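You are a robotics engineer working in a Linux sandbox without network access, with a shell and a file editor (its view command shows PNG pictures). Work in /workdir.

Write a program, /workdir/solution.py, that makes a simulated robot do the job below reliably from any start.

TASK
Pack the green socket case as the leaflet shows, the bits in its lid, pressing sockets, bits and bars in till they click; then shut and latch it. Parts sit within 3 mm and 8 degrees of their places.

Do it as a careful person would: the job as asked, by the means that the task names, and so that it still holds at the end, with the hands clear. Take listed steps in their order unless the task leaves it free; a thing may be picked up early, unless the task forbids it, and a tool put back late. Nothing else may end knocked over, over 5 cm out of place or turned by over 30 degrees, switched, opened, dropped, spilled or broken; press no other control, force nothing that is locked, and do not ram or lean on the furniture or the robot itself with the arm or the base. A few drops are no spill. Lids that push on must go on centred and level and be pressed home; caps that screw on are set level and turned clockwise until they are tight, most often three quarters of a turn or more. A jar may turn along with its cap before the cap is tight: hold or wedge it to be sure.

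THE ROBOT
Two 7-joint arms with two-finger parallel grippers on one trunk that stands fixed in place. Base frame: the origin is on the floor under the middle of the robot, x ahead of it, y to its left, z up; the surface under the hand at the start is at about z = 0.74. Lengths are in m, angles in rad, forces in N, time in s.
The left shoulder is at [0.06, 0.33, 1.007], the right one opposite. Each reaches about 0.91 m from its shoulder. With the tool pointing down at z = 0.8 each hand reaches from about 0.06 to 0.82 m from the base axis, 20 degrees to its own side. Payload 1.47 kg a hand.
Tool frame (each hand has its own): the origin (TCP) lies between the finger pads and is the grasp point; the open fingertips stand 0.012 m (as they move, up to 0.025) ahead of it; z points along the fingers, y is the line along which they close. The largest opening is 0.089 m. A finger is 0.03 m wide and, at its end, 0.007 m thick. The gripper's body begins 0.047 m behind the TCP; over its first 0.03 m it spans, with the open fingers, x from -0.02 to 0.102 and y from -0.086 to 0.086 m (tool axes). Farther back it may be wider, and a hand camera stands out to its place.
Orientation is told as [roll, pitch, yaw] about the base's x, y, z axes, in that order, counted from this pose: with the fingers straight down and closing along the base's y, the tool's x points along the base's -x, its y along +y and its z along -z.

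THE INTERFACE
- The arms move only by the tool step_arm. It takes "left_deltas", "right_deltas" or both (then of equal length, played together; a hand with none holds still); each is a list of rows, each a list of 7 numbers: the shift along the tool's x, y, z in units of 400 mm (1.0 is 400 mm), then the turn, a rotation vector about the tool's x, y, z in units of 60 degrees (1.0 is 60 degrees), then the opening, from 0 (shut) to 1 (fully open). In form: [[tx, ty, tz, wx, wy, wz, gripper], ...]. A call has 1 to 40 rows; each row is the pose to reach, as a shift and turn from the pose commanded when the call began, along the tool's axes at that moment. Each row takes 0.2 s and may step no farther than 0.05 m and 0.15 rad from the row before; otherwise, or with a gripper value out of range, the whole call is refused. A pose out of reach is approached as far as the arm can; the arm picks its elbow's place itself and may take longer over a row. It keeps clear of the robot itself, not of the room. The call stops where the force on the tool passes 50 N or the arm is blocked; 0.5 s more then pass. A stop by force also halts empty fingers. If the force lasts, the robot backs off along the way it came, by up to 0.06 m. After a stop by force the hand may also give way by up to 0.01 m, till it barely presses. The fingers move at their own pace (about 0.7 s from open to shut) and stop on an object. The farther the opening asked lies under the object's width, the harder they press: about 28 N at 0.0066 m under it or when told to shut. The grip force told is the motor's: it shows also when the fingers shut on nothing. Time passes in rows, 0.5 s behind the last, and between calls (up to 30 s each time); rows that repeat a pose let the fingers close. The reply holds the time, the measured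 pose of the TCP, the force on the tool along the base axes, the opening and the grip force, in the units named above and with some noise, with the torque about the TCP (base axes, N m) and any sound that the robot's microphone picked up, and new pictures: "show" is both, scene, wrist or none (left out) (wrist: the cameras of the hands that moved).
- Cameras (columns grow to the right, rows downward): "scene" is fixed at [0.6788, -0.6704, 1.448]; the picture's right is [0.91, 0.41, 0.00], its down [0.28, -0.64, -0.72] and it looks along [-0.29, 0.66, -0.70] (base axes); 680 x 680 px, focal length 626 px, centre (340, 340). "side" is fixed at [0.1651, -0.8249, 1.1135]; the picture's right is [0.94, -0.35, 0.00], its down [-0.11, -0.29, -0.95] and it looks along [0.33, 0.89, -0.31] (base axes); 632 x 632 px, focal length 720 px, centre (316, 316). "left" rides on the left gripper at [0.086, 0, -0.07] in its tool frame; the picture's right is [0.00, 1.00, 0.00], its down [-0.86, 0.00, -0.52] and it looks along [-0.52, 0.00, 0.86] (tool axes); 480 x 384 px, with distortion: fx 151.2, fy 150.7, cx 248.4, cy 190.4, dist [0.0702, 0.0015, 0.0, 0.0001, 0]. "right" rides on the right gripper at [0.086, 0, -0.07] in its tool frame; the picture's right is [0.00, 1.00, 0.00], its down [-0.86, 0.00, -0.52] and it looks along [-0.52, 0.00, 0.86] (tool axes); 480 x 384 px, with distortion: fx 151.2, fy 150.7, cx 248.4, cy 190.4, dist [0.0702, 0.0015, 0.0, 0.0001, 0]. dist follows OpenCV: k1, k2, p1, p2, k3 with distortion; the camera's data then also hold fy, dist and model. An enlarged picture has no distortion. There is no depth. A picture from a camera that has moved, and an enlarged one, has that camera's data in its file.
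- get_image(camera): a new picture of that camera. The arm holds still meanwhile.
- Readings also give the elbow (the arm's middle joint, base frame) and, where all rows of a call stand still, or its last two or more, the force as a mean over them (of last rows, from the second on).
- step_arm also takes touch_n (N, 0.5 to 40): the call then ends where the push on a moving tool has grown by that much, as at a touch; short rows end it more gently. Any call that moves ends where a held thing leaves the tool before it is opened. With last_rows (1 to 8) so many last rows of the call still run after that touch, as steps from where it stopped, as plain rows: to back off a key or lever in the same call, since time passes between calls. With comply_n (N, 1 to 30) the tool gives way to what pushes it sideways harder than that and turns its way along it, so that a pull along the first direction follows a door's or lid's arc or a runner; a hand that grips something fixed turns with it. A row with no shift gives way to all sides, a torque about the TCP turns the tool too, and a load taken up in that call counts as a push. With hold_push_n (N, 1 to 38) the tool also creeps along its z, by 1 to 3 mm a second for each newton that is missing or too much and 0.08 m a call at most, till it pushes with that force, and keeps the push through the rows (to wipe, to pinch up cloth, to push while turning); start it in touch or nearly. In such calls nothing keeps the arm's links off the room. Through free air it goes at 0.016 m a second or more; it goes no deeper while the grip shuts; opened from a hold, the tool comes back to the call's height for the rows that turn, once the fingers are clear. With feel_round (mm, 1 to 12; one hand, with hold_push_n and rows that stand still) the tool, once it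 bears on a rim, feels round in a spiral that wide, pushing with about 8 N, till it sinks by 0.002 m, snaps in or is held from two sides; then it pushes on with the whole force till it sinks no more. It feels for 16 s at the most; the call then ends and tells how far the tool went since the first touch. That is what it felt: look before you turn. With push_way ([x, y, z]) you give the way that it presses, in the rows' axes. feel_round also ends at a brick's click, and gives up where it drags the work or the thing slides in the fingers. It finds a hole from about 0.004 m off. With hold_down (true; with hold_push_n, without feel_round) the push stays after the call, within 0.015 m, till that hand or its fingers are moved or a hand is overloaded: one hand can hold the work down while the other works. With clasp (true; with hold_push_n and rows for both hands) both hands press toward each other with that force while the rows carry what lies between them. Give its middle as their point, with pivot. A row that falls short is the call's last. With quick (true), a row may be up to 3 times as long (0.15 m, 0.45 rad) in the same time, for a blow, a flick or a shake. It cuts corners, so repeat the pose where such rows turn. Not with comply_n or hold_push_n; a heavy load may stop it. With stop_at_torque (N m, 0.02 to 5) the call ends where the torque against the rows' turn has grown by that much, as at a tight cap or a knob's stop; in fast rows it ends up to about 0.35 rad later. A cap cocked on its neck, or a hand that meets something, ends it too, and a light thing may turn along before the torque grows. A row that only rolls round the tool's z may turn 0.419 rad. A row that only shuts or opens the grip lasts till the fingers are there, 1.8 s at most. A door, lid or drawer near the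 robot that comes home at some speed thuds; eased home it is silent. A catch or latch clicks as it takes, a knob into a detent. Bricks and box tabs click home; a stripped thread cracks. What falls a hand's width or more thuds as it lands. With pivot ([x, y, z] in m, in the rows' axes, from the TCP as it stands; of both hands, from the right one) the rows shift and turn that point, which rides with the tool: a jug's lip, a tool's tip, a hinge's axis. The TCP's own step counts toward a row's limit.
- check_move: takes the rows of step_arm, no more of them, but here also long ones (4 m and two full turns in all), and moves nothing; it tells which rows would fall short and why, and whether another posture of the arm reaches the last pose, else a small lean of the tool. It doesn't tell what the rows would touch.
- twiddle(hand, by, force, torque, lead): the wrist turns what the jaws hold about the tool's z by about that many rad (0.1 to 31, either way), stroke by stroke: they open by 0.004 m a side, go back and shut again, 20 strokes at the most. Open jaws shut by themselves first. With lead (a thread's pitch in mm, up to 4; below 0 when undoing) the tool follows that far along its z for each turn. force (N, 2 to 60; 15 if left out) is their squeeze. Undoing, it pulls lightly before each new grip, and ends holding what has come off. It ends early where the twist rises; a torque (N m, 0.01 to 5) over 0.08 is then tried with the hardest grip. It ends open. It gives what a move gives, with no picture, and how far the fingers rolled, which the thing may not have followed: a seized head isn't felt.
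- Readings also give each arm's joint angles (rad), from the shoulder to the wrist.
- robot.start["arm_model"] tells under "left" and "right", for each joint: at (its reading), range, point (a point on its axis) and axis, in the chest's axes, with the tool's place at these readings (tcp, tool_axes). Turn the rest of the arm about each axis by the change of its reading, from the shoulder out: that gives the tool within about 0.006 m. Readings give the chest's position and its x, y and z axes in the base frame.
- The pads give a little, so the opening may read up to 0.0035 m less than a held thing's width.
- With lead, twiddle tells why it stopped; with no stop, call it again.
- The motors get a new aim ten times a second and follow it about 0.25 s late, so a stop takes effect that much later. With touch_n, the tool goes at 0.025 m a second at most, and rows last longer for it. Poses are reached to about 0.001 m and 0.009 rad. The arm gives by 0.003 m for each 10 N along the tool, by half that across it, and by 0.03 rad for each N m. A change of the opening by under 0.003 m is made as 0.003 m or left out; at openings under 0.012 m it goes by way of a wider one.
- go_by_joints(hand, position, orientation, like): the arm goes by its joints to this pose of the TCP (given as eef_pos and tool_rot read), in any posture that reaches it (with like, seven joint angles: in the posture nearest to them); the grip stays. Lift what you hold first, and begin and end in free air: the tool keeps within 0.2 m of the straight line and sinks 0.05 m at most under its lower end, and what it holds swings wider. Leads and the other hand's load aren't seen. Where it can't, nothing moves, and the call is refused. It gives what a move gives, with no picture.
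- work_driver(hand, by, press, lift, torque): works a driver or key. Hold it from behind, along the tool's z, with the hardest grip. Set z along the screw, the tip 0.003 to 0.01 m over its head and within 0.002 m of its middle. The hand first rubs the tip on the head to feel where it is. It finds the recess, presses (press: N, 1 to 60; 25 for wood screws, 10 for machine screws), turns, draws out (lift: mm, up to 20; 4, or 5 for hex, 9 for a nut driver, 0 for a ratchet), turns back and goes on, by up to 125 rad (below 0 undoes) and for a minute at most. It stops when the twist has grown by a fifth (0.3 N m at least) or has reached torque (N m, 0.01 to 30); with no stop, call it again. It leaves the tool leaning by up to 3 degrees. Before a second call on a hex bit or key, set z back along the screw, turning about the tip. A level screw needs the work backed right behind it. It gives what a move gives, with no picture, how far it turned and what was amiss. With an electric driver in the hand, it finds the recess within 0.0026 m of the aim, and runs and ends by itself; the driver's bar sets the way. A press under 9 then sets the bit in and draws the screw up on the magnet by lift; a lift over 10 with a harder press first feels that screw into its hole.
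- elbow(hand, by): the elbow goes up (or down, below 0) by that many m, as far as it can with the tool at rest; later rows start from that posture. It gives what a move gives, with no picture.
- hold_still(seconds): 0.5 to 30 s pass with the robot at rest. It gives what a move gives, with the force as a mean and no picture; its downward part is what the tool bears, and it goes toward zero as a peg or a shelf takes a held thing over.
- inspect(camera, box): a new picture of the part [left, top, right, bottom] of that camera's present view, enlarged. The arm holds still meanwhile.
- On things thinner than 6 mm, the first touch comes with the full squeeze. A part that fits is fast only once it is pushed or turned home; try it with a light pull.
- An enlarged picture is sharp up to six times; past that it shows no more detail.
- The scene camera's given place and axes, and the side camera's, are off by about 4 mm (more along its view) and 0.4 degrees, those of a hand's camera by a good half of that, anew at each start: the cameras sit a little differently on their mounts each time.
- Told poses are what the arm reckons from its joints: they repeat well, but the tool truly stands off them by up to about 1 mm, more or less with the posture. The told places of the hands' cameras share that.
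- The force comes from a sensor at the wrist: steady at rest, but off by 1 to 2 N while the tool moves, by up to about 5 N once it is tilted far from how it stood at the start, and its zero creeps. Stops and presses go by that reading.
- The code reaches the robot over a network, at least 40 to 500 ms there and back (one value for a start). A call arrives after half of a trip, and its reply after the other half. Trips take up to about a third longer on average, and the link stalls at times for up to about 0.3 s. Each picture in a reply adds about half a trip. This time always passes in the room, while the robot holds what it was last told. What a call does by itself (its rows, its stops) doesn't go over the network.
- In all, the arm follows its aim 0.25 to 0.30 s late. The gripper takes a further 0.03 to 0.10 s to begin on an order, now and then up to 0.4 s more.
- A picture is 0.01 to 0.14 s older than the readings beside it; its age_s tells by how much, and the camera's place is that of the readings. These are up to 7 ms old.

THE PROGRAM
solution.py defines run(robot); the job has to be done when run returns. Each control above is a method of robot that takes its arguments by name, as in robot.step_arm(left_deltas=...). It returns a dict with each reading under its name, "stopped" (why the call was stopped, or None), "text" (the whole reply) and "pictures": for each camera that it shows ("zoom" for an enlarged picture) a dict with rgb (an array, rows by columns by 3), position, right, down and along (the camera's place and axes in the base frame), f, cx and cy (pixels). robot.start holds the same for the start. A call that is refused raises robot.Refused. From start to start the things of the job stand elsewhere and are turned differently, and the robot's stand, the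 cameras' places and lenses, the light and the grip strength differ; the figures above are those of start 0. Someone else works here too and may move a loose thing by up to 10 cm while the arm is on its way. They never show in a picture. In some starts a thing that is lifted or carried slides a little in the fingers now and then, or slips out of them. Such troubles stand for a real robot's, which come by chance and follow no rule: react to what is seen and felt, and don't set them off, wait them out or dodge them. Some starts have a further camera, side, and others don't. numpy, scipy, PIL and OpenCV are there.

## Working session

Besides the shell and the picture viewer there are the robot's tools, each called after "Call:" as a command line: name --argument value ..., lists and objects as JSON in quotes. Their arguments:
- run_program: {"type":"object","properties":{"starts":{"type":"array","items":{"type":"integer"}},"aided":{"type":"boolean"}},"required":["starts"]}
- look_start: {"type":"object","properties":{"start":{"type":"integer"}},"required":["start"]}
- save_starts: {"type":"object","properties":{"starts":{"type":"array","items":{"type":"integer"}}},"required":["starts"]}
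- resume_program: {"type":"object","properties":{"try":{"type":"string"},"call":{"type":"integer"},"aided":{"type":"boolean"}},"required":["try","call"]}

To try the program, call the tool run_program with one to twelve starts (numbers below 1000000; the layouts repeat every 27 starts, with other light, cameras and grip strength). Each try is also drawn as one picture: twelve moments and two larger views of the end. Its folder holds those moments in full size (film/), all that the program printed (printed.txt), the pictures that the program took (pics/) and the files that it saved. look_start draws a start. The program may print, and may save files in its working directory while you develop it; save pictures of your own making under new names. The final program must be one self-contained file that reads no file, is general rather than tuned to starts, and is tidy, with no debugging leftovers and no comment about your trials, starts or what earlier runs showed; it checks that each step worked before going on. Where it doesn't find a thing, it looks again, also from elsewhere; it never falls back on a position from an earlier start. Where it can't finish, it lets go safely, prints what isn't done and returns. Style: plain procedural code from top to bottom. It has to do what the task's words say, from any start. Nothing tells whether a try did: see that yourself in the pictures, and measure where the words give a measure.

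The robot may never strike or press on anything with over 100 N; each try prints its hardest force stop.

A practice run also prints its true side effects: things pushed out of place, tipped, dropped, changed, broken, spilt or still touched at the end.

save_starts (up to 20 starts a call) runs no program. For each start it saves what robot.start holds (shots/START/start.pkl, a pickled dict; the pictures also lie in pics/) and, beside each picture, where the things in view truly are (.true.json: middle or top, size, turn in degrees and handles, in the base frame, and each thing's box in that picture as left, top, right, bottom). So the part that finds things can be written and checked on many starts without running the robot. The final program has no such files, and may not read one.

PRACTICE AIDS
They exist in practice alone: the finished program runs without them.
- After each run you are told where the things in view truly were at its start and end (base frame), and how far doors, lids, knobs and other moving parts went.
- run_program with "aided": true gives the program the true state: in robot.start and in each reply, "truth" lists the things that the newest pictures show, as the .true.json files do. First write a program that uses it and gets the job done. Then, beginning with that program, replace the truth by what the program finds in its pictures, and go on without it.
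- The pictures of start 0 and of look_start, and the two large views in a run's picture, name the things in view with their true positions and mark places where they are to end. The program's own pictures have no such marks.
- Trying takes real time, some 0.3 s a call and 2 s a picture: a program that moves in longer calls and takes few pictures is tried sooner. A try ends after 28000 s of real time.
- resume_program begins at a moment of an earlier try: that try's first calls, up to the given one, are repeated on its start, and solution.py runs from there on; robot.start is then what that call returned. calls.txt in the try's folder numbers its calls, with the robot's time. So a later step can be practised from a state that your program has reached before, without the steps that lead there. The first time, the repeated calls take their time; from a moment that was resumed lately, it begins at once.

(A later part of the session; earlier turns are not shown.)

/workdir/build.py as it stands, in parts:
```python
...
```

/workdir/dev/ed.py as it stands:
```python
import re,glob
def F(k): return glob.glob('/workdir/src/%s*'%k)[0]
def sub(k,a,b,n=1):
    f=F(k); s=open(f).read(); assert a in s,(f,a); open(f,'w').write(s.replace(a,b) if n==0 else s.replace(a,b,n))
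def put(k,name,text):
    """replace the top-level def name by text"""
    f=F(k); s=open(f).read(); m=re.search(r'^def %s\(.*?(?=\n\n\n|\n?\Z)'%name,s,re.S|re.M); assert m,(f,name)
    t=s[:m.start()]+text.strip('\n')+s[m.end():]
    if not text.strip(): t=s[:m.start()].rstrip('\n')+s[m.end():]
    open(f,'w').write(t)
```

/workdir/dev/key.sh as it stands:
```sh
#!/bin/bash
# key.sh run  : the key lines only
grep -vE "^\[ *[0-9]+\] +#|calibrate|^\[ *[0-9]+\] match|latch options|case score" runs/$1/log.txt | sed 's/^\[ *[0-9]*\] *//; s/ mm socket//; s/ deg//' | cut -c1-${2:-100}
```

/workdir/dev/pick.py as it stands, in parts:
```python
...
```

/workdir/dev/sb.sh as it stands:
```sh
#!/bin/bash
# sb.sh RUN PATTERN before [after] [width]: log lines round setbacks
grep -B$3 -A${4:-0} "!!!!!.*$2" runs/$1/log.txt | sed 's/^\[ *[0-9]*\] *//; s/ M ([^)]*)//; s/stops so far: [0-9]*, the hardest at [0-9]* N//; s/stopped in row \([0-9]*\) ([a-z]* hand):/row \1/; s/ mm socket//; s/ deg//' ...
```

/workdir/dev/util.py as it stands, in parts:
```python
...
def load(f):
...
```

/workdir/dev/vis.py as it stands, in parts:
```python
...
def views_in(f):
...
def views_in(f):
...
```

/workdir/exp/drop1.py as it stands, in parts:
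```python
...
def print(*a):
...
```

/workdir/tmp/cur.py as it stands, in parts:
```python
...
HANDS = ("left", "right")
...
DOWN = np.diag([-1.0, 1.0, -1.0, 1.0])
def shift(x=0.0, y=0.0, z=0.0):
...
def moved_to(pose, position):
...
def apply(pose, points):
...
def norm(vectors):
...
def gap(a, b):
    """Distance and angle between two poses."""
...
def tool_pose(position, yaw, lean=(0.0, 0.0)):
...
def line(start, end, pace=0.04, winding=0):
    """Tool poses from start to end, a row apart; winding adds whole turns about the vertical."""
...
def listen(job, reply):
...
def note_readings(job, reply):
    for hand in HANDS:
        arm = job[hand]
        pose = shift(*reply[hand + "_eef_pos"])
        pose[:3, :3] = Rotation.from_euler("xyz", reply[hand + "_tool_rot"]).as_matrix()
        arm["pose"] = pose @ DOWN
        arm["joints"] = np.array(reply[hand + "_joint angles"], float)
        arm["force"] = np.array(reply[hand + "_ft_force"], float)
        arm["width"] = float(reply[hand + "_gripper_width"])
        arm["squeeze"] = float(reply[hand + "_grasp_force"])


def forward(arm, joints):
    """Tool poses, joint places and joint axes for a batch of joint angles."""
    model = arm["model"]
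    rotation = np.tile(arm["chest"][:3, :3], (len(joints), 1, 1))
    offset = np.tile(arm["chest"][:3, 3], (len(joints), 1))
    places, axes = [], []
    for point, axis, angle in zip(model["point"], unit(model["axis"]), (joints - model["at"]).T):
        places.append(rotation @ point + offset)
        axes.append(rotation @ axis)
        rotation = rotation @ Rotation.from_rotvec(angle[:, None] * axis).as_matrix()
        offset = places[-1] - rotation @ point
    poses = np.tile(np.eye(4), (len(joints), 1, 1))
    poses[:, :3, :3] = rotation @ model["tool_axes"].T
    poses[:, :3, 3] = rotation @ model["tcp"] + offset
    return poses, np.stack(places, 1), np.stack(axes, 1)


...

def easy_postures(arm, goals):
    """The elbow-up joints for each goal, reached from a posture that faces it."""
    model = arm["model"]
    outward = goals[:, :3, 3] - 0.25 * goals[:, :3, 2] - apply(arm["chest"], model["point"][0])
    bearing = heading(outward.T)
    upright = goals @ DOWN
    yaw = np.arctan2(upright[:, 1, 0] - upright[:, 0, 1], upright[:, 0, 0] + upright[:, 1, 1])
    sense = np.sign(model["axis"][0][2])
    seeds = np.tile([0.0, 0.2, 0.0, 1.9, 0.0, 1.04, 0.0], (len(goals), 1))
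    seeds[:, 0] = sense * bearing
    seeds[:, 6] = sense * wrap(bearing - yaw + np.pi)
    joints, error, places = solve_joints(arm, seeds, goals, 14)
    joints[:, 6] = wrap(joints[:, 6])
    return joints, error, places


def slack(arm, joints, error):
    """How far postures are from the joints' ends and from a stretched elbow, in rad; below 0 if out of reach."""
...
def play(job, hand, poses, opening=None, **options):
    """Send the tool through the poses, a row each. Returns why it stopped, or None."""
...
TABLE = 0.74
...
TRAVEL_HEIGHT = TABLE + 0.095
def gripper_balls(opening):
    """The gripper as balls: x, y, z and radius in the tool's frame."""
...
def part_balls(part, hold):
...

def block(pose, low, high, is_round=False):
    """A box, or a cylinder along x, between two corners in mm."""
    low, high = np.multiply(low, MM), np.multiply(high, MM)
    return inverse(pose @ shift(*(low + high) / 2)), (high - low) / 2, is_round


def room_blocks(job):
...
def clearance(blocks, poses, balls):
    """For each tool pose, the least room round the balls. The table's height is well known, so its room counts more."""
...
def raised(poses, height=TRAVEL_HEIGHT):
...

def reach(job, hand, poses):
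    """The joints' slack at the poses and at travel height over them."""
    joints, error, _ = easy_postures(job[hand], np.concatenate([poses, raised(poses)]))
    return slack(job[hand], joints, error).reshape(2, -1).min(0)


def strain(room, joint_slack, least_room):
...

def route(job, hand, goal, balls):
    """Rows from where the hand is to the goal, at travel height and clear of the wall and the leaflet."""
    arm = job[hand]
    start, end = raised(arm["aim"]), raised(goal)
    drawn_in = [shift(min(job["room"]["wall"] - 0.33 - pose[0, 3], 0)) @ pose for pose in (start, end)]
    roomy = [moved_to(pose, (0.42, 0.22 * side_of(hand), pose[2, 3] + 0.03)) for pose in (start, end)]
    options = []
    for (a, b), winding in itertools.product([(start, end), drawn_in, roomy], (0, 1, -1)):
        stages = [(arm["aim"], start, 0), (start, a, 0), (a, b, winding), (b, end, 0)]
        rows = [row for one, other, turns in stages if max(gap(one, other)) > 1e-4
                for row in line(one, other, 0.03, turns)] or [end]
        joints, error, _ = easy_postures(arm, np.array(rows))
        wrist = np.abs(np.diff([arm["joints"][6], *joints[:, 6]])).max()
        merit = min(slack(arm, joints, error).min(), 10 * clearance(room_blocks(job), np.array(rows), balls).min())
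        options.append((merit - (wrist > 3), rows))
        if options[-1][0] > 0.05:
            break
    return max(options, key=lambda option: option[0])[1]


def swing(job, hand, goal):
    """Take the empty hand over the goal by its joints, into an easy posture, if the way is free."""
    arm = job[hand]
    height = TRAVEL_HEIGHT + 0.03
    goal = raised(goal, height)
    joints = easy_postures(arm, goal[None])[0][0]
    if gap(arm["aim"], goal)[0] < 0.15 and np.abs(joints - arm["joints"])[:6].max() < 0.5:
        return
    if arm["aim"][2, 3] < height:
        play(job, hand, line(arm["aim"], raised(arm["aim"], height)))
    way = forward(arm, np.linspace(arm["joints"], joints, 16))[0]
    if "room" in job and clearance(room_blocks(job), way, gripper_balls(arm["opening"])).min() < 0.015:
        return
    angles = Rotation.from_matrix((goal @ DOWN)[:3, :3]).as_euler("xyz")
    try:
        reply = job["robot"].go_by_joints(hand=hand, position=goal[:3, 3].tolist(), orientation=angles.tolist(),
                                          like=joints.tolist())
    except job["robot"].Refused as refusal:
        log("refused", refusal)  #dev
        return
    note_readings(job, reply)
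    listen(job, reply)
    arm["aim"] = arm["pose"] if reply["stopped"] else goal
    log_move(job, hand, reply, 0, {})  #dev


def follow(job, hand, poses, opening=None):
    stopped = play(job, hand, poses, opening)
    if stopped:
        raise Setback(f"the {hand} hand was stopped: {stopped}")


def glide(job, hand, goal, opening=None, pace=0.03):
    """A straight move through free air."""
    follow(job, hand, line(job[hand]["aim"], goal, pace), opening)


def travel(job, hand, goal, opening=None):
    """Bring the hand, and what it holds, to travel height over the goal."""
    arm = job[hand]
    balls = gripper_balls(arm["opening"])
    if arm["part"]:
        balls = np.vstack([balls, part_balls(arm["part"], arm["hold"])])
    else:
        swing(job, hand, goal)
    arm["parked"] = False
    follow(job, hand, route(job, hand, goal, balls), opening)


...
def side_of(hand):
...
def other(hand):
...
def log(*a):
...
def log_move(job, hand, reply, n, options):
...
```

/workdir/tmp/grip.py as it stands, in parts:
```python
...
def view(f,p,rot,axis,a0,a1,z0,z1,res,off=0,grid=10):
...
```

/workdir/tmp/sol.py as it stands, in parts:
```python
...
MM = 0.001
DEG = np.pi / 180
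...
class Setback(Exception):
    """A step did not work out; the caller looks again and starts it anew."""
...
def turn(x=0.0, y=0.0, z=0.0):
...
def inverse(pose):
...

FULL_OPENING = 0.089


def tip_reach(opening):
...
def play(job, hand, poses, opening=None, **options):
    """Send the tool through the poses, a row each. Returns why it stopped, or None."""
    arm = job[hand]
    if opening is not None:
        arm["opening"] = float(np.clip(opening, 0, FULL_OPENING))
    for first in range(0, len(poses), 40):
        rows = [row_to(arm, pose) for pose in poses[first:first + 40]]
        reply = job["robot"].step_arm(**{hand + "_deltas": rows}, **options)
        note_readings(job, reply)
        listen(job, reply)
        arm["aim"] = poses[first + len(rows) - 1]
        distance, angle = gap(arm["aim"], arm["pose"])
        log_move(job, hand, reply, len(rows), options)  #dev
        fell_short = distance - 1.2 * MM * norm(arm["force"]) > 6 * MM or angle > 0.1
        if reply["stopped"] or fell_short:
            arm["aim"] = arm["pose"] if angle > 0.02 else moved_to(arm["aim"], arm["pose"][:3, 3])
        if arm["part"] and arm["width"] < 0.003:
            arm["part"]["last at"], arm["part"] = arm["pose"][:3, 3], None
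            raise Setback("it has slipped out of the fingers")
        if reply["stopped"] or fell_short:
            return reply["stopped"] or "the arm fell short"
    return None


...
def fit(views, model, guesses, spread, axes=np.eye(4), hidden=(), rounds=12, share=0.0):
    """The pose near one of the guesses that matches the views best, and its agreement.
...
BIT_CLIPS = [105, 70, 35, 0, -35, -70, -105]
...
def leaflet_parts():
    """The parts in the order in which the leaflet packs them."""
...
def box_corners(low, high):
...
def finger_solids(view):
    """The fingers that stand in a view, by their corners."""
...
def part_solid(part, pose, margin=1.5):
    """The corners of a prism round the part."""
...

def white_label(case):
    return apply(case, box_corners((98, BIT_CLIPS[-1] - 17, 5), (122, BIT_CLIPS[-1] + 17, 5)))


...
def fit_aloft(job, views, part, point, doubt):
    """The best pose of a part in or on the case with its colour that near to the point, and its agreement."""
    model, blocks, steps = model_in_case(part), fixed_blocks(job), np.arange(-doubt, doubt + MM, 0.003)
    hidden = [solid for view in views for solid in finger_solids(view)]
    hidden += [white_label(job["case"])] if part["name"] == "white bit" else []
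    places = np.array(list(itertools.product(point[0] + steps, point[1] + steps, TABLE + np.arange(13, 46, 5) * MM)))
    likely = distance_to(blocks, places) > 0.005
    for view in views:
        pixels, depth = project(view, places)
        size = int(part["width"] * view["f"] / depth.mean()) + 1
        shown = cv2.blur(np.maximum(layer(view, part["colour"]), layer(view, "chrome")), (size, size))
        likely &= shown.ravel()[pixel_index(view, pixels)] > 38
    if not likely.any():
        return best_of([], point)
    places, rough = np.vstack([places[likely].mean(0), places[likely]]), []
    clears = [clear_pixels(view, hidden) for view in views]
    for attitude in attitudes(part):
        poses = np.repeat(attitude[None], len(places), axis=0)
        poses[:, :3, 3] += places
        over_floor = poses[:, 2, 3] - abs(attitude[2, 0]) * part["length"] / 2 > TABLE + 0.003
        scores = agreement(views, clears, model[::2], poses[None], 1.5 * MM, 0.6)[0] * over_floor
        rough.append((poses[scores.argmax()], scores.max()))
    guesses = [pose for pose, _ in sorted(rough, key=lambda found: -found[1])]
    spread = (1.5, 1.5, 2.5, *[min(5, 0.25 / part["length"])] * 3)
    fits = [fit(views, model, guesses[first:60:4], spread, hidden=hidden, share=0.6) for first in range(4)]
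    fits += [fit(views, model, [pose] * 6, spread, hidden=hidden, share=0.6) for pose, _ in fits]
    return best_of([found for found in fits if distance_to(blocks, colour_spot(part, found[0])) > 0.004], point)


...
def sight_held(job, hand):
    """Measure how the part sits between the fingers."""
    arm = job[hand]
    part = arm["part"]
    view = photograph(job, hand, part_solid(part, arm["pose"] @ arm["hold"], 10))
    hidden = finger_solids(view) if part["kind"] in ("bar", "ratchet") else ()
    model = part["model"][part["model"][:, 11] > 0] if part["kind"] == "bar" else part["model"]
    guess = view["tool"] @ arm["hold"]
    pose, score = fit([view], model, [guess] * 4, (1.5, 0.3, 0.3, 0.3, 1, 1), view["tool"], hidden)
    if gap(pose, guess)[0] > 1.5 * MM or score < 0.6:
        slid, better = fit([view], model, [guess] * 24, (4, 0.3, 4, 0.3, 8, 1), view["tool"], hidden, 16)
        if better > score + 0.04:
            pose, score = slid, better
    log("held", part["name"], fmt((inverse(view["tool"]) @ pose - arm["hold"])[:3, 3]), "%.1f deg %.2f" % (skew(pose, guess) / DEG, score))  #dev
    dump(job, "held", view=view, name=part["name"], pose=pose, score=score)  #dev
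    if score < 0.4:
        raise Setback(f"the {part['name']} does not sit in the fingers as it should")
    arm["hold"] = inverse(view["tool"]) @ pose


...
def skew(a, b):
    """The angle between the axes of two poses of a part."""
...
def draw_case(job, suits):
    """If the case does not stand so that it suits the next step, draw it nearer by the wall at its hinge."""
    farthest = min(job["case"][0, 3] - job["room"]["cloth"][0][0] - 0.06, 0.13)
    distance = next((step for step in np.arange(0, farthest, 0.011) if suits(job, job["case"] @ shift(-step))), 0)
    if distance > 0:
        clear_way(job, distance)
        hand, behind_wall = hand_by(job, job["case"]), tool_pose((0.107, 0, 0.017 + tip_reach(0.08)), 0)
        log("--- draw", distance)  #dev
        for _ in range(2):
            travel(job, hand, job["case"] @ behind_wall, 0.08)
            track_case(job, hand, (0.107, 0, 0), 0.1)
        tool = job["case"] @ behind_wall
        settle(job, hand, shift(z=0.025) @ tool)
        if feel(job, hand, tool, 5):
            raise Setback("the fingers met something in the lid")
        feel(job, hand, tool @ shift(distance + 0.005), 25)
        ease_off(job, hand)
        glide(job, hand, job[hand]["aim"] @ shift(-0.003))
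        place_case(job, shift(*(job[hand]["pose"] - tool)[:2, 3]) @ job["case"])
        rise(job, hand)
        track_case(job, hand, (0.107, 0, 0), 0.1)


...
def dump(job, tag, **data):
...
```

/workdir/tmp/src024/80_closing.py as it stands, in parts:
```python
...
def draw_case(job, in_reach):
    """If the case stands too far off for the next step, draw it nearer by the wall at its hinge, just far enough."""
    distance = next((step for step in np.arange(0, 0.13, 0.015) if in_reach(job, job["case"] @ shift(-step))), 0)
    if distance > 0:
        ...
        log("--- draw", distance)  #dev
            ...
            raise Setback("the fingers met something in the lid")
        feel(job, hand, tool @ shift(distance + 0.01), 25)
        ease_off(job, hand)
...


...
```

```bash
cd /workdir && cat > dev/selfd.py <<'EOF'
import sys,glob,pickle,re; sys.path.insert(0,'/workdir/tmp')
from cur import *
job=pickle.load(open(sorted(glob.glob('/workdir/runs/033_start255/k*.pkl'))[1],'rb'))
pat=re.compile(r'#(\d+) t\d+ (\w) n(\d+) (\([^)]*\) \([^)]*\)) .* q \(([^)]*)\)')
R={'l':[],'r':[]}
for f in sorted(glob.glob('/workdir/runs/0[23]*/log.txt')):
    for l in open(f):
        m=pat.search(l)
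        if m: R[m.group(2)].append((f[14:26],m.group(1),m.group(4),np.array(m.group(5).split(),float),'other arm' in l, 'stretched' in l))
for h in HANDS:
    r=R[h[0]]; q=np.array([x[3] for x in r]); poses,places,_=forward(job[h],q)
    o=job[other(h)]; sh=apply(o['chest'],o['model']['point'][1]); print(h,sh,apply(o['chest'],o['model']['point'][0]))
    P=np.linspace(places[:,3:-1],places[:,4:],6).transpose(1,0,2,3).reshape(len(q),-1,3)
    d=norm(P-sh).min(1); seen=set()
    for i in np.argsort(d)[:400]:
        if r[i][0] not in seen or r[i][4]: seen.add(r[i][0]); print('%.0f'%(d[i]*1000),r[i][:3],r[i][4])
        if len(seen)>5: break
    print([(round(d[i]*1000),*r[i][:3]) for i in range(len(r)) if r[i][4]])
    print('stretched',[(*r[i][:3],) for i in range(len(r)) if r[i][5]][::4])
EOF
timeout 200 python3 dev/selfd.py
```

```text
left [ 0.059932 -0.329976  1.0069  ] [ 0.059932 -0.329976  1.0069  ]
228 ('027_start179', '414', '(282.6 -17.4 797.3) (-127 1 55)') False
230 ('024_start148', '525', '(451.4 -258.5 834.7) (-174 0 55)') False
258 ('030_start222', '98', '(368.3 -168.4 865.5) (175 -0 55)') False
258 ('029_start195', '474', '(368.4 -168.3 864.7) (176 -0 55)') False
261 ('027_start167', '975', '(314.5 -251.0 834.6) (-20 0 0)') False
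262 ('033_start268', '1320', '(355.2 -222.6 769.3) (-129 0 -0)') False
[]
stretched [('027_start169', '465', '(479.6 -244.6 841.4) (-120 0 4)'), ('029_start195', '2918', '(654.7 -76.8 843.3) (-99 0 -1)'), ('030_start225', '482', '(720.6 42.6 840.4) (76 -0 0)')]
right [0.059668 0.330024 1.0069  ] [0.059668 0.330024 1.0069  ]
161 ('024_start147', '43', '(333.0 358.9 839.7) (3 0 -34)') False
163 ('024_start147', '41', '(332.8 359.1 839.6) (3 -0 -34)') True
166 ('033_start255', '536', '(348.4 314.6 836.0) (-15 -0 -35)') False
174 ('024_start148', '630', '(358.4 173.8 835.1) (127 -1 51)') False
174 ('024_start148', '625', '(361.7 170.5 835.2) (128 -0 51)') True
175 ('033_start255', '731', '(325.9 262.3 835.3) (-18 0 -35)') True
179 ('033_start261', '109', '(358.2 263.5 803.0) (-24 0 -35)') False
180 ('032_start234', '107', '(357.6 264.0 803.3) (-24 1 -35)') False
197 ('032_start233', '440', '(335.0 321.2 864.6) (24 0 -35)') False
[(163, '024_start147', '41', '(332.8 359.1 839.6) (3 -0 -34)'), (174, '024_start148', '625', '(361.7 170.5 835.2) (128 -0 51)'), (175, '033_start255', '731', '(325.9 262.3 835.3) (-18 0 -35)'), (226, '033_start267', '53', '(311.9 138.4 825.9) (-33 -0 -35)')]
stretched [('029_start195', '2190', '(698.5 11.4 847.1) (-99 -0 2)'), ('029_start195', '3581', '(694.7 12.0 834.9) (-45 0 0)'), ('029_start195', '3596', '(693.0 11.8 843.5) (-45 -0 -0)')]
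```

```bash
cd /workdir && cat > tmp/e35.py <<'EOF'
import sys; sys.path.insert(0,'dev')
from ed import *
put('50','reach','''def reach(job, hand, poses):
    """The joints' slack at the poses and at travel height over them; less if the wrist nears the other shoulder."""
    joints, error, places = easy_postures(job[hand], np.concatenate([poses, raised(poses)]))
    apart = norm(places[:, 4:] - shoulder(job[other(hand)])).min(1)
    return np.minimum(slack(job[hand], joints, error), 6 * (apart - 0.225)).reshape(2, -1).min(0)
''')
sub('50','''    for hand in HANDS:
        shoulder = apply(job[hand]["chest"], job[hand]["model"]["point"][0])
        blocks.append(block(shift(*shoulder[:2], TABLE), (-70, -70, 0), (70, 70, 200)))
    return blocks''','''    return blocks + [block(shift(*shoulder(job[hand])[:2], TABLE), (-70, -70, 0), (70, 70, 200)) for hand in HANDS]''')
sub('20','''def easy_postures(arm, goals):''','''def shoulder(arm):
    return apply(arm["chest"], arm["model"]["point"][0])


def easy_postures(arm, goals):''')
sub('20','''    model = arm["model"]
    outward = goals[:, :3, 3] - 0.25 * goals[:, :3, 2] - apply(arm["chest"], model["point"][0])
''','''    outward = goals[:, :3, 3] - 0.25 * goals[:, :3, 2] - shoulder(arm)
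''')
sub('20','np.sign(model["axis"][0][2])','np.sign(arm["model"]["axis"][0][2])')
put('50','swing','''def swing(job, hand, goal):
    """Take the hand over the goal by its joints, into an easy posture. Returns False if the way is not free."""
    arm = job[hand]
    height = TRAVEL_HEIGHT + 0.03
    goal = raised(goal, height)
    joints = easy_postures(arm, goal[None])[0][0]
    if gap(arm["aim"], goal)[0] < 0.15 and np.abs(joints - arm["joints"])[:6].max() < 0.5:
        return True
    if arm["aim"][2, 3] < height:
        play(job, hand, line(arm["aim"], raised(arm["aim"], height)))
    way = forward(arm, np.linspace(arm["joints"], joints, 16))[0]
    if "room" in job and clearance(room_blocks(job), way, laden_balls(arm)).min() < 0.015:
        return False
    angles = Rotation.from_matrix((goal @ DOWN)[:3, :3]).as_euler("xyz")
    try:
        reply = job["robot"].go_by_joints(hand=hand, position=goal[:3, 3].tolist(), orientation=angles.tolist(),
                                          like=joints.tolist())
    except job["robot"].Refused:
        log("refused")  #dev
        return False
    note_readings(job, reply)
    listen(job, reply)
    arm["aim"] = arm["pose"] if reply["stopped"] else goal
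    log_move(job, hand, reply, 0, {})  #dev
    return True


def untwist(job, hand):
    """If the arm has wound itself into an awkward posture, take it back into an easy one high over the table."""
    arm = job[hand]
    if np.abs(easy_postures(arm, arm["aim"][None])[0][0] - arm["joints"])[:6].max() > 1.2:
        log("--- untwist")  #dev
        roomy = tool_pose((0.4, 0.25 * side_of(hand), TABLE + 0.25), 2.3 * side_of(hand))
        play(job, hand, line(arm["aim"], raised(arm["aim"], TABLE + 0.18)))
        if not swing(job, hand, roomy):
            play(job, hand, line(arm["aim"], moved_to(arm["aim"], roomy[:3, 3])))
            swing(job, hand, roomy)
''')
sub('50','''def block(pose''','''def laden_balls(arm):
    """The gripper and what it holds as balls."""
    balls = gripper_balls(arm["opening"])
    return np.vstack([balls, part_balls(arm["part"], arm["hold"])]) if arm["part"] else balls


def block(pose''')
put('50','travel','''def travel(job, hand, goal, opening=None):
    """Bring the hand, and what it holds, to travel height over the goal."""
    arm = job[hand]
    arm["parked"] = False
    if arm["part"] or not swing(job, hand, goal):
        untwist(job, hand)
    follow(job, hand, route(job, hand, goal), opening)
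''')
sub('50','def route(job, hand, goal, balls):','def route(job, hand, goal):')
sub('50','''    start, end = raised(arm["aim"]), raised(goal)
''','''    start, end, balls = raised(arm["aim"]), raised(goal), laden_balls(arm)
''')
EOF
timeout 20 python3 tmp/e35.py; python3 build.py out=tmp/cur.py; cat > dev/twist.py <<'EOF'
import sys,glob,pickle,re; sys.path.insert(0,'/workdir/tmp')
from cur import *
job=pickle.load(open(sorted(glob.glob('/workdir/runs/033_start255/k*.pkl'))[1],'rb'))
pat=re.compile(r'#(\d+) t\d+ (\w) n(\d+) (\([^)]*\) \([^)]*\)) .* w ([\d.]+)/([\d.]+) .* q \(([^)]*)\)')
R={'l':[],'r':[]}
for f in sorted(glob.glob('/workdir/runs/03[23]*/log.txt')):
    for l in open(f):
        m=pat.search(l)
        if m and 830<float(m.group(4).split()[2][:-1])<840: R[m.group(2)].append((f[14:26],m.group(1),m.group(4),np.array(m.group(7).split(),float),float(m.group(5))>3 and float(m.group(6))==0))
for h in HANDS:
    r=R[h[0]]; q=np.array([x[3] for x in r]); poses,places,_=forward(job[h],q)
    e,err,pl=easy_postures(job[h],poses); d=np.abs(e-q)[:,:6]; held=np.array([x[4] for x in r])
    print(h,len(r),[(t,int((d.max(1)>t).sum()),int(((d.max(1)>t)&held).sum())) for t in (0.8,1.2,1.6,2,2.5)])
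    print('  j6 min',np.sort(np.abs(q[:,5]))[:8])
    seen=set()
    for i in np.where(d.max(1)>1.2)[0]:
        k=(r[i][0],int(r[i][1])//40)
        if k not in seen: seen.add(k); print(r[i][:3],r[i][4],q[i],e[i].round(1))
EOF
timeout 250 python3 dev/twist.py
```

```text
2388 lines
left 1715 [(0.8, 54, 26), (1.2, 43, 21), (1.6, 37, 18), (2, 33, 16), (2.5, 14, 6)]
  j6 min [0.   0.01 0.06 0.07 0.07 0.1  0.13 0.14]
('032_start229', '671', '(627.0 132.2 835.8) (133 -0 45)') True [-0.65  0.7   0.91  2.25 -0.16 -0.17 -0.68] [-0.3  0.5  0.7  2.   1.6  0.1 -2.1]
('032_start231', '362', '(527.5 339.4 834.7) (68 -0 51)') True [ 1.83 -1.39 -1.74  1.74 -0.52  1.44 -1.71] [-0.4  0.6  0.1  1.7  0.6  1.5 -2.5]
('032_start233', '272', '(530.8 179.8 835.0) (169 0 55)') True [ 0.07  0.14  0.25  2.47 -2.87  0.43  2.93] [ 0.3  0.4  0.1  2.7  0.2 -0.9 -0.1]
('032_start236', '178', '(584.0 208.0 834.4) (-90 -0 0)') False [-0.22  1.19  1.16  1.1   2.1  -1.42 -0.81] [ 0.2  0.4 -0.   1.9 -0.   0.8  1.8]
('032_start236', '213', '(535.8 111.0 835.0) (-90 0 -0)') False [-0.07  1.13  1.15  1.24  2.14 -1.36 -0.56] [0.4 0.3 0.  2.  0.  0.8 2. ]
('032_start236', '577', '(515.1 181.1 835.6) (167 -0 55)') True [ 1.09  0.51 -0.74  2.77 -0.04 -0.95  0.41] [-0.   0.4  0.5  2.7  0.3 -1.  -0.2]
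('032_start237', '434', '(634.1 297.2 835.0) (164 0 55)') False [-0.08  0.34  0.12  2.17  2.6   0.35 -2.8 ] [-1.1  1.1  1.3  2.4  0.5 -0.8 -1.4]
('032_start237', '440', '(635.2 296.8 835.3) (164 0 55)') True [ 0.15  0.34 -0.11  2.18  2.53  0.39 -2.68] [-1.1  1.1  1.3  2.4  0.5 -0.8 -1.4]
('033_start245', '355', '(489.8 407.9 834.4) (-1 0 -35)') False [ 1.5  -0.32 -1.56  2.76  0.74 -0.32  2.17] [ 1.3  0.1 -1.3  2.5  2.   0.1  1.2]
('033_start245', '361', '(559.2 326.2 834.8) (73 0 51)') True [ 1.88 -1.49 -1.68  1.68 -0.6   1.41 -1.59] [-0.4  0.6  0.1  1.7  0.6  1.4 -2.4]
('033_start246', '68', '(626.8 293.0 835.1) (166 0 55)') True [ 0.19  0.55 -0.33  2.41 -0.52 -0.84  0.31] [-0.9  0.9  1.1  2.4  0.3 -0.8 -1. ]
('033_start256', '757', '(626.9 133.1 835.1) (132 0 45)') True [-0.67  0.71  0.93  2.24 -0.17 -0.14 -0.7 ] [-0.3  0.5  0.7  2.1  1.5  0.1 -2.1]
('033_start256', '762', '(626.8 134.0 835.2) (132 -0 45)') False [-0.67  0.71  0.92  2.25 -0.19 -0.16 -0.68] [-0.3  0.5  0.7  2.1  1.5  0.1 -2.1]
('033_start257', '613', '(515.3 246.6 834.9) (163 0 55)') True [-0.66  0.5   0.77  2.81 -0.01 -0.96 -0.42] [ 0.7  0.5 -0.7  2.8 -0.4 -1.1  0.4]
('033_start258', '106', '(514.5 316.9 835.8) (-172 -0 55)') True [ 0.71  0.42 -0.52  2.83  0.21 -0.96  0.26] [-2.  -0.7  2.1  2.8 -0.1 -0.9  0.7]
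('033_start258', '120', '(521.5 188.8 835.2) (-96 -0 -0)') True [-0.04  0.76  0.57  1.46  2.71 -1.05 -1.06] [0.3 0.2 0.  2.2 0.  0.7 1.8]
('033_start258', '163', '(499.8 391.9 834.4) (-137 0 -35)') False [-0.44  1.18  0.44  0.88  3.07 -1.65 -2.53] [-0.3  0.5  0.   1.8  0.3  1.4  0.4]
('033_start258', '379', '(527.8 339.2 835.1) (68 0 51)') True [ 1.84 -1.35 -1.76  1.74 -0.48  1.43 -1.74] [-0.4  0.6  0.1  1.7  0.6  1.5 -2.5]
('033_start268', '1317', '(357.0 -220.6 835.3) (-127 0 0)') False [-1.29 -1.15  1.85  1.42  1.1   1.37  1.46] [ 1.1  0.7 -0.   1.5 -0.   1.   2. ]
('033_start268', '1322', '(354.7 -222.7 836.5) (-129 0 -0)') True [-1.28 -1.14  1.86  1.42  1.1   1.37  1.43] [1.1 0.7 0.  1.5 0.  1.  2. ]
right 774 [(0.8, 20, 15), (1.2, 11, 9), (1.6, 9, 8), (2, 9, 8), (2.5, 8, 8)]
  j6 min [0.01 0.01 0.2  0.22 0.29 0.29 0.49 0.55]
('033_start255', '71', '(405.8 248.3 838.2) (-56 0 55)') True [ 3.06 -1.66 -1.63  1.52 -0.85  0.86 -1.07] [ 0.6  0.8  0.3  1.5  1.   0.9 -2.1]
('033_start255', '82', '(398.9 262.4 834.6) (-62 -0 55)') False [ 3.05 -1.71 -1.62  1.58 -1.03  0.77 -0.88] [ 0.6  0.8  0.4  1.6  1.   0.8 -2. ]
('033_start255', '544', '(405.8 289.4 835.3) (-46 0 55)') True [ 0.19  1.58  1.45  1.12 -0.59  1.07 -1.35] [ 0.6  1.   0.3  1.1  0.8  1.1 -2. ]
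```

```bash
cd /workdir && cat > tmp/e36.py <<'EOF'
import sys; sys.path.insert(0,'dev')
from ed import *
put('50','travel','''def travel(job, hand, goal, opening=None):
    """Bring the hand, and what it holds, to travel height over the goal."""
    arm = job[hand]
    arm["parked"] = False
    if not arm["part"] and not swing(job, hand, goal):
        untwist(job, hand)
    stopped = play(job, hand, route(job, hand, goal), opening)
    if stopped == FELL_SHORT:
        untwist(job, hand)
        stopped = play(job, hand, route(job, hand, goal))
    if stopped:
        raise Setback(f"the {hand} hand was stopped: {stopped}")
''')
sub('20','''FULL_OPENING = 0.089
''','''FULL_OPENING = 0.089
FELL_SHORT = "the arm fell short"
''')
sub('20','reply["stopped"] or "the arm fell short"','reply["stopped"] or FELL_SHORT')
EOF
timeout 20 python3 tmp/e36.py; dev/key.sh 033_start256 130 | awk '/move short bar/{p=1} p' | grep -v "^case" | head -14;  dev/sb.sh 033_start256 "did not close" 3 0 130; echo; dev/key.sh 033_start261 130 | awk '/seated white/{p=1} p' | grep -v "^seated" | uniq | grep -B2 -A2 -v "^case" | head -30; echo; dev/key.sh 033_start268 130 | awk '/move long bar/{p=1} /move short bar/{p=0} p' | grep -v "^case"
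```

```text
--- move short bar right (-0 3) cost 0.1 seat
sight short bar (-0.3 1.1 0.0) 0.5 0.65
!!!!! the fingers did not close on the short bar
survey (463.7 -54.0 740.0) []
search short bar (15 -56 20) (43 -70 41) 0.62
--- move short bar right (-0 -35) cost 6.9 (408.0 -240.0 747.4)
sight short bar (2.4 -4.7 2.4) 16.8 0.61 close
--- move short bar right (0 -35) cost 4.8 (536.0 144.0 747.4)
sight short bar (-3.1 -5.5 0.8) 4.3 0.67 close
--- move short bar right (-0 -35) cost 5.5 (504.0 -256.0 747.4)
sight short bar (0.1 0.4 1.3) 8.6 0.65 close
!!!!! the fingers did not close on the short bar
survey (463.8 -53.9 740.0) []
--- move short bar left (-3 -0) cost 6.6 (408.0 -240.0 747.4)
#522 t773 r n11 (530.1 -268.4 767.7) (-65 -0 3) err (0.0 -0.3 -0.3) F (0.0 0.0 0.1) w 23.6/24.0 g0 {'touch_n': 5} 
#523 t774 r n1 (530.2 -268.4 767.9) (-65 0 3) err (0.1 -0.3 -0.1) F (0.2 0.1 -0.2) w 0.0/0.0 g23  
#524 t776 r n1 (530.2 -268.4 767.9) (-65 0 3) err (0.1 -0.3 -0.1) F (0.2 0.0 -0.3) w 24.0/24.0 g0  
!!!!! the fingers did not close on the short bar
--
#617 t928 r n11 (472.3 -133.1 805.5) (-32 8 -39) err (-0.1 -0.8 0.5) F (0.0 -0.5 2.0) w 24.0/24.0 g0 {'touch_n': 5} 
#618 t930 r n1 (472.2 -132.2 805.2) (-32 8 -39) err (-0.2 0.1 0.2) F (0.1 -0.7 2.3) w 0.0/0.0 g23  
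#619 t931 r n1 (472.2 -132.2 805.3) (-32 8 -39) err (-0.2 0.1 0.3) F (-0.1 -0.7 2.1) w 24.0/24.0 g0  
!!!!! the fingers did not close on the short bar

case (0.0 0.2 0.2) -0.1 0.70
--- draw 0.011
case (-0.4 0.1 0.5) 0.0 0.75
case (0.1 0.2 0.4) -0.1 0.74
case (4.5 1.1 0.4) 0.2 0.74
!!!!! the latch flap is out of reach
survey (492.4 -45.3 740.0) []
case (1.2 0.2 -0.8) -0.0 0.68
case (-0.2 -0.1 -0.1) 0.1 0.71
--
case (0.0 -0.1 -0.4) 0.0 0.76
case (-0.1 0.2 -0.7) -0.1 0.68
--- draw 0.011
case (-0.0 0.2 0.3) 0.1 0.74
case (-0.0 0.1 0.4) 0.0 0.76
case (5.0 0.4 0.2) -0.0 0.73
--- lid right (-90, 0, 12)
case (-0.4 -1.4 -0.2) -0.1 0.71
case (-0.0 0.4 0.2) 0.2 0.71
shut case (487.7 -46.4 740.0) 2.3 score 0.81
--- latch left
back at (91.3 0.4 30.5)
===== latch clicked True

--- move long bar left (-0 1) cost 2.3 seat
sight long bar (0.8 0.7 0.0) 0.7 0.68
held long bar (0.2 0.2 -0.1) 1.0 0.57
held long bar (-2.8 -0.3 4.1) 5.7 0.58
held long bar (-0.0 0.0 0.0) 0.0 0.56
contact long bar (0.1 0.5 4.4)
top at (0.0)
top at (-0.2)
top at (-0.2)
===== long bar clicked False
!!!!! the long bar has not gone home
--- move long bar left (0 0) cost 0.0 seat
sight long bar (-0.2 3.2 1.0) 0.8 0.73 close
pull 1.4
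held long bar (0.2 -0.0 0.3) 0.5 0.54
held long bar (-3.6 -0.2 4.3) 9.8 0.59
held long bar (0.2 -0.1 0.3) 0.7 0.52
contact long bar (-0.2 0.5 6.2)
top at (0.1)
top at (0.0)
top at (-0.3)
===== long bar clicked False
!!!!! the long bar has not gone home
--- move long bar left (0 0) cost 0.0 seat
sight long bar (0.0 4.0 1.7) 2.2 0.72 close
pull 1.4000000000000001
held long bar (-1.2 0.2 0.1) 1.5 0.57
held long bar (-3.3 -0.2 5.7) 5.6 0.57
held long bar (0.6 0.0 0.2) 1.3 0.53
contact long bar (-0.1 -0.4 3.5)
top at (-0.3)
top at (-0.4)
top at (-0.1)
===== long bar clicked False
!!!!! the long bar has not gone home
--- move long bar left (0 0) cost 0.0 seat
sight long bar (0.2 3.4 1.2) 1.2 0.73 close
pull 1.0
held long bar (0.0 0.1 -0.1) 1.2 0.59
held long bar (-0.5 -0.1 -0.2) 0.9 0.53
contact long bar (-0.9 0.2 1.9)
top at (-0.1)
===== long bar clicked True
```

```bash
cd /workdir && grep "match.*short bar" runs/033_start256/log.txt | cut -c1-200; grep -B1 "held long bar" runs/033_start268/log.txt | grep -o "#[0-9]*" | tr '\n' ' '; ls runs/033_start268/*held* | sed -E 's/.*d0*([0-9]+)_.*/\1/' | tr '\n' ' '; grep -h "held .* bar" runs/03[023]*/log.txt | sed -E 's/^\[ *[0-9]+\] //' | awk '{gsub(/[()]/,""); if ($4*$4+$6*$6>4 || $7>3) print}' | paste - - -
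```

```text
[ 213] match 19 mm socket (0 0 0 0 0) long bar (74 0 0 0 0) short bar (0 0 56 0 0) white bit (0 67 0 0 0)
[1198] match short bar (0 0 0 0) white bit (71 0 0 0)
[1202] match short bar (0 0 0 0)
[1206] match short bar (44 0 41 0 0)
[1352] match short bar (0 64 0 0 0) white bit (67 56 0 0 0)
112 127 130 139 161 176 179 188 209 224 227 246 308 311 326 329 345 425 440 443 452 534 549 552 561 582 597 600 610 634 653 656 666 689 704 707 716 740 743 746 809 812 815 883 886 889 953 956 1057 1072 1075 1094 1099 1121 1126 1156 1173 1176 1204 1207 1233 1236 1264 1267 1290 1293 1383 1388 held long bar -3.2 0.0 4.4 10.2 deg 0.61	held long bar 3.1 -0.1 -4.9 9.9 deg 0.61	held long bar -2.0 -0.1 1.9 4.5 deg 0.61
held long bar -0.2 0.1 2.2 1.0 deg 0.66	held long bar -3.2 -0.3 3.8 9.5 deg 0.58	held long bar 3.0 0.3 1.6 16.6 deg 0.48
held long bar 0.5 0.1 2.2 0.6 deg 0.65	held long bar -2.8 -0.3 4.1 5.7 deg 0.58	held long bar -3.6 -0.2 4.3 9.8 deg 0.59
held long bar -3.3 -0.2 5.7 5.6 deg 0.57	held short bar -1.6 0.0 0.9 3.3 deg 0.62	
```

```bash
cd /workdir && timeout 100 python3 dev/pick.py 430 033_start268:740,743,746,809,812,956 full; grep -l "held long bar (-3.2" runs/03*/log.txt
```

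```text
runs/030_start216/log.txt
runs/032_start231/log.txt
```

View /workdir/tmp/s1.png

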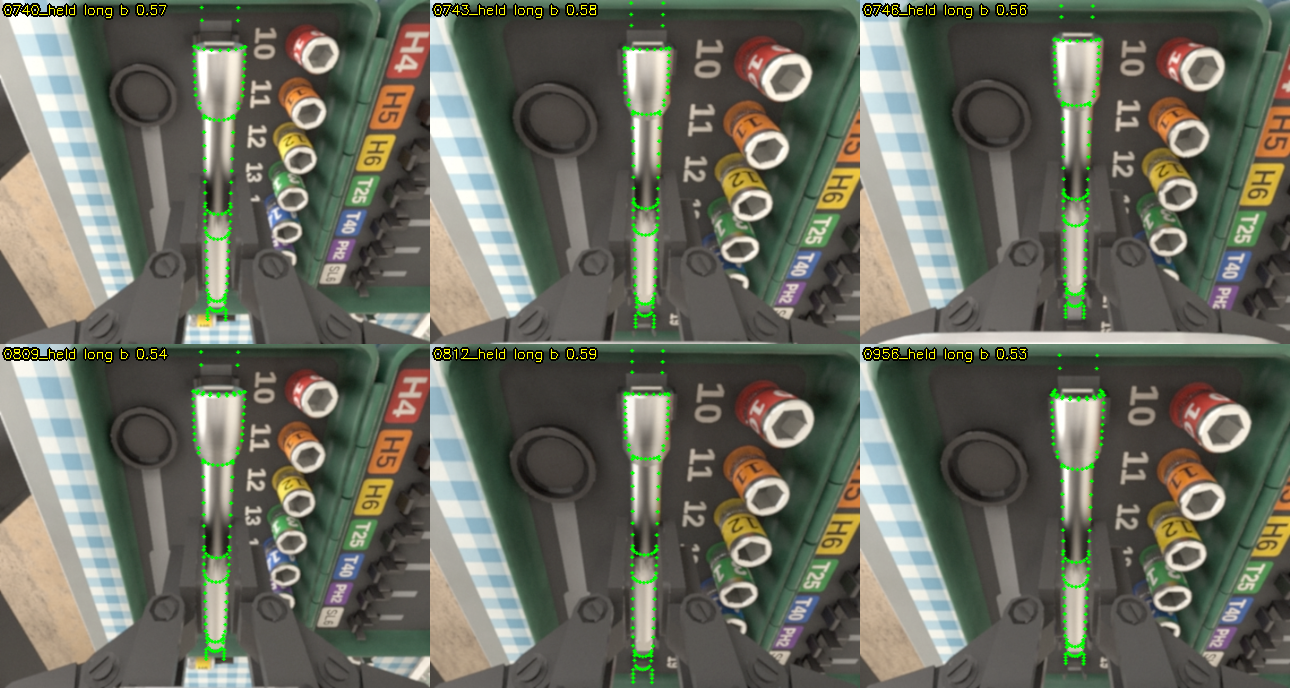

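```bash
cd /workdir && cat > dev/heldbar.py <<'EOF'
import sys; sys.path.insert(0,'/workdir/dev')
from vis import *
import pickle
P={p['name']:p for p in leaflet_parts()}
rng=np.random.default_rng(1); F=[];T=[]
for run in sorted(glob.glob('/workdir/runs/03[023]*')):
    prev=None; done=set()
    for f in sorted(glob.glob(run+'/d*_held.pkl')):
        nm=pickle.load(open(f,'rb'))['name']; n=int(f.split('/')[-1][1:5])
        if 'bar' not in nm: prev=None; continue
        d,V=views_in(f); v=V[0]; hold=inverse(v['tool'])@d['pose']
        if prev and prev[0]==nm and n-prev[1]<6 and (nm not in done or '268' in run) and prev[3]==0:
            done.add(nm)
            model=P[nm]['model']; model=model[model[:,11]>0]; hid=finger_solids(v)
            def both(h,zs):
                g=v['tool']@h
                p,s=fit([v],model,[g]*4,(1.5,.3,.3,.3,1,1),v['tool'],hid)
                q,b=fit([v],model,[g]*24,(4,.3,zs,.3,8,1),v['tool'],hid,16)
                e=lambda x:(*((inverse(v['tool'])@x-prev[2])[[0,2],3]*1000),skew(x,v['tool']@prev[2])/DEG)
                return [s,b-s,*e(p),*e(q)]
            wrong=shift(rng.choice([-3,3])*MM)@moved_to(turn(y=rng.choice([-6,6])*DEG)@prev[2],prev[2][:3,3])
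            F.append([len(nm),*both(prev[2],4),*both(prev[2],1)]); T.append([len(nm),*both(wrong,4),*both(wrong,1)])
        prev=(nm,n,hold,prev[3]+1 if prev and prev[0]==nm and n-prev[1]<6 else 0)
pickle.dump((F,T),open('/workdir/tmp/hb.pkl','wb'))
for nm,A in (('still',F),('slid',T)):
  for L in (8,9):
    B=np.array([a[1:] for a in A if a[0]==L])
    for zs,C in ((4,B[:,:8]),(1,B[:,8:])):
        out=[]
        for th in (0.04,0.06,0.08):
            E=np.where(C[:,1:2]>th,C[:,5:8],C[:,2:5]); out.append((th,int((np.abs(E[:,0])>2).sum()),int((E[:,2]>4).sum())))
        print(nm,'long' if L==8 else 'short',len(C),'zs',zs,'gain',np.percentile(C[:,1],[10,50,90,100]),out)
EOF
timeout 560 python3 dev/heldbar.py
```

```text
still long 33 zs 4 gain [-0.01  0.    0.08  0.14] [(0.04, 7, 7), (0.06, 5, 5), (0.08, 3, 3)]
still long 33 zs 1 gain [-0.01  0.    0.03  0.12] [(0.04, 0, 1), (0.06, 0, 1), (0.08, 0, 1)]
still short 29 zs 4 gain [-0.01 -0.    0.01  0.03] [(0.04, 0, 0), (0.06, 0, 0), (0.08, 0, 0)]
still short 29 zs 1 gain [-0.01 -0.    0.01  0.01] [(0.04, 0, 0), (0.06, 0, 0), (0.08, 0, 0)]
slid long 33 zs 4 gain [0.03 0.08 0.16 0.18] [(0.04, 14, 17), (0.06, 12, 20), (0.08, 13, 22)]
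slid long 33 zs 1 gain [0.02 0.08 0.12 0.15] [(0.04, 6, 12), (0.06, 6, 16), (0.08, 7, 18)]
slid short 29 zs 4 gain [0.07 0.09 0.19 0.22] [(0.04, 0, 0), (0.06, 0, 0), (0.08, 0, 0)]
slid short 29 zs 1 gain [0.07 0.08 0.2  0.21] [(0.04, 0, 0), (0.06, 0, 0), (0.08, 0, 0)]
```

```bash
cd /workdir && cat > tmp/e37.py <<'EOF'
import sys; sys.path.insert(0,'dev')
from ed import *
sub('55','''        slid, better = fit([view], model, [guess] * 24, (4, 0.3, 4, 0.3, 8, 1), view["tool"], hidden, 16)
''','''        spread = (4, 0.3, 1 if part["name"] == "long bar" else 4, 0.3, 8, 1)
        slid, better = fit([view], model, [guess] * 24, spread, view["tool"], hidden, 16)
''')
sub('45','''    hidden += [white_label(job["case"])] if part["name"] == "white bit" else []
''','''    hidden += look_alikes(job, part)
''')
put('40','white_label','''def look_alikes(job, part):
    """What could be taken for the part in the case: the white label for its bit, the row of sockets for a bar."""
    if part["name"] == "white bit":
        return [apply(job["case"], box_corners((98, BIT_CLIPS[-1] - 17, 5), (122, BIT_CLIPS[-1] + 17, 5)))]
    return [part_solid(each, each["pose"], 0) for each in job["parts"]
            if part["kind"] == "bar" and each["kind"] == "socket" and each["seated"]]
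''')
sub('80','tool @ shift(distance + 0.005), 25)','tool @ shift(distance + 0.01), 25)')
EOF
timeout 20 python3 tmp/e37.py; cat dev/sv.py | head -30; ls runs/033_start256/*survey*; dev/key.sh 033_start256 130 | awk '/move short bar/{p=1} p' | grep -v "^case" | sed -n 14,22p; grep -A3 "move short bar left (-3" runs/033_start256/log.txt | cut -c1-80 | tail -2
```

```text
"""sv.py RUN:call:name ... : found pose and later sighted pose in the survey"""
import sys,time; sys.path.insert(0,'/workdir/dev')
from tr import *
sol.log=lambda *a: 0
ims=[]; real=sol.match_parts; seen=[]
def spy(job,views,parts,places,least):
    seen.extend(places if len(parts) and parts[-1]['colour']=='white' else []); real(job,views,parts,places,least)
sol.match_parts=spy
for a in sys.argv[1:]:
    run,c,name=a.split(':'); f=sorted(glob.glob(f'/workdir/runs/*{run}/d{int(c):04d}_survey.pkl'))[-1]; seen.clear()
    d,V=views_in(f); job=job_before(f)
    if 'room' not in job: job['room']=find_room(V[:24])
    for p in job['parts']: p.setdefault('last at',None); p['not at']=[]
    place_case(job,find_case(job,V[:24])); find_parts(job,V); p=next(p for p in job['parts'] if name in p['name'])
    s=next(e['pose'] for e in (pickle.load(open(g,'rb')) for g in sorted(glob.glob(os.path.dirname(f)+'/d*_sight.pkl')) if g>f) if e['name']==p['name'] and e['score']>.52)
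    for tag,q in (('found',p['pose']),('later',s)):
        if q is None: q=s
        r=[(fit_on_table(job,g,p,colour_spot(p,q)),g) for g in views_of(V,q[:3,3],p['length']/2)[:2]]; (pose,sc),g=max(r,key=lambda x:x[0][1])
        v=min(g,key=lambda v:norm(project(v,q[None,:3,3])[0][0]-(240,192)))
        ims.append(overlay(v,[(p['model'],pose)],215,pad=40,text='%s %s %.2f d%d'%(run+':'+c,tag,sc,min([norm((x-q[:3,3])[:2]) for x in seen]+[1])*1000)))
save('/workdir/tmp/s1.png',mont(ims,6,215))
runs/033_start256/d0043_survey.pkl
runs/033_start256/d0570_survey.pkl
runs/033_start256/d0665_survey.pkl
--- move short bar left (-3 -0) cost 6.6 (408.0 -240.0 747.4)
sight short bar (-0.7 -1.2 0.0) 1.4 0.46
sight short bar (-1.0 1.3 0.0) 0.2 0.77 close
held short bar (-0.7 -0.0 0.3) 0.3 0.69
put down at (-0.4)
--- move short bar left (0 4) cost 0.2 seat
sight short bar (2.1 0.1 0.0) 0.1 0.76
held short bar (0.2 0.1 -0.0) 0.2 0.73
held short bar (0.1 -0.2 -0.1) 0.4 0.75
[1365]    #667 t1005 l n0 (450.7 -210.2 865.1) (-99 -3 0) err (-0.4 0.0 0.1) F (
[1366]    #668 t1006 l n2 (451.0 -210.0 834.6) (-99 -3 0) err (-0.1 0.2 -0.4) F 
```

```bash
cd /workdir && dev/key.sh 033_start246 130 | awk '/move purple bit/{p=1} /seated 10/{p=0} p' | grep -v "^case" | head -40; dev/sb.sh 033_start246 "does not go" 12 0 140 | grep -B1 -A1 contact;  dev/key.sh 033_start268 130 | awk '/move 12/{p=1} /move 13/{p=0} p' | grep -v "^case" | tail -n +8 | head -40
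```

```text
--- move purple bit right (0 0) cost 0.4 seat
sight purple bit (-0.9 1.9 0.0) 0.7 0.65
!!!!! it has slipped out of the fingers
survey (486.3 107.5 740.0) []
--- move purple bit left (0 0) cost 0.4 seat
sight purple bit (0.4 3.1 0.0) 1.1 0.75
held purple bit (0.5 0.1 0.0) 0.6 0.67
held purple bit (-0.3 -0.1 0.2) 0.8 0.65
contact purple bit (-0.1 -0.3 -0.3)
top at (-0.3)
===== purple bit clicked True
--- move white bit right (0 0) cost 0.2 seat
sight white bit (0.9 2.3 0.0) 1.1 0.66
held white bit (3.5 -0.0 0.6) 0.3 0.68
held white bit (-1.1 0.0 0.0) 2.4 0.62
contact white bit (0.2 -0.1 3.3)
held white bit (0.3 -0.2 -0.1) 0.9 0.63
contact white bit (0.5 0.3 3.4)
held white bit (0.1 0.1 -0.1) 0.7 0.65
contact white bit (-0.9 -0.0 3.3)
!!!!! the white bit does not go into its seat
held white bit (-0.4 -0.1 0.0) 0.6 0.68
put down at (3.6)
put down at (3.6)
put down at (3.6)
--- move white bit right (0 0) cost 0.1 seat
sight white bit (2.6 -0.4 0.0) 0.0 0.64
held white bit (0.6 0.1 -0.3) 0.5 0.69
held white bit (-0.1 0.1 0.1) 1.0 0.59
contact white bit (0.3 0.2 0.7)
top at (-0.3)
===== white bit clicked True
#1035 t1436 r n6 (644.3 -9.0 780.6) (-3 -0 3) err (0.5 0.2 5.4) F (-0.4 0.4 1.3) w 17.3/0.0 g28 {'touch_n': 3} row 6 TOUCH
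contact white bit (0.5 0.3 3.4)
#1036 t1437 r n4 (643.6 -8.7 799.2) (-3 0 2) err (-0.7 0.3 0.6) F (-0.5 0.3 0.4) w 17.3/0.0 g28  
--
#1040 t1441 r n6 (643.9 -9.8 780.7) (-3 -0 3) err (-0.9 0.0 5.3) F (-0.2 0.2 1.4) w 17.3/0.0 g28 {'touch_n': 3} row 6 TOUCH
contact white bit (-0.9 -0.0 3.3)
#1041 t1443 r n4 (643.9 -9.3 799.3) (-3 0 3) err (0.0 0.5 0.6) F (-0.1 0.4 0.3) w 17.3/0.0 g28  
held 12 (-0.1 0.1 -0.0) 0.5 0.76
contact 12 (0.4 -0.9 8.0)
contact 12 (0.3 -0.8 8.5)
contact 12 (0.1 -0.4 8.8)
held 12 (-0.0 -0.0 0.1) 0.6 0.74
on peg (0.1 -0.5 6.4) 0.7
lean (-7 9) 0.76
top at (7.7)
lean (-8 12) 0.67
lean (-6 12) 0.67
top at (7.2)
lean (-2 8) 0.71
lean (-2 8) 0.69
top at (7.5)
lean (-7 14) 0.66
lean (-6 10) 0.65
top at (7.4)
lean (-6 14) 0.68
lean (-7 14) 0.71
top at (7.1)
lean (-7 9) 0.73
===== 12 clicked False
!!!!! the 12 has not gone home
--- move 12 left (0 0) cost 1.6 seat
sight 12 (-4.3 5.0 5.3) 28.2 0.67 close
--- move 12 left (0 0) cost 3.4 seat
sight 12 (0.6 -0.6 -0.5) 0.9 0.65 close
pull 0.5
held 12 (-1.0 0.3 0.2) 1.1 0.65
!!!!! the 12 has slid in the fingers
held 12 (-0.2 0.0 0.2) 1.2 0.65
put down at (-2.7)
--- move 12 left (0 0) cost 0.0 seat
sight 12 (-0.3 1.6 0.0) 0.0 0.76
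held 12 (0.1 -0.2 -0.2) 0.5 0.72
held 12 (0.0 -0.1 -0.0) 0.1 0.73
contact 12 (0.2 0.7 8.1)
contact 12 (0.2 -0.8 8.0)
contact 12 (-0.1 -0.4 8.2)
held 12 (-0.1 0.1 0.1) 0.1 0.70
```

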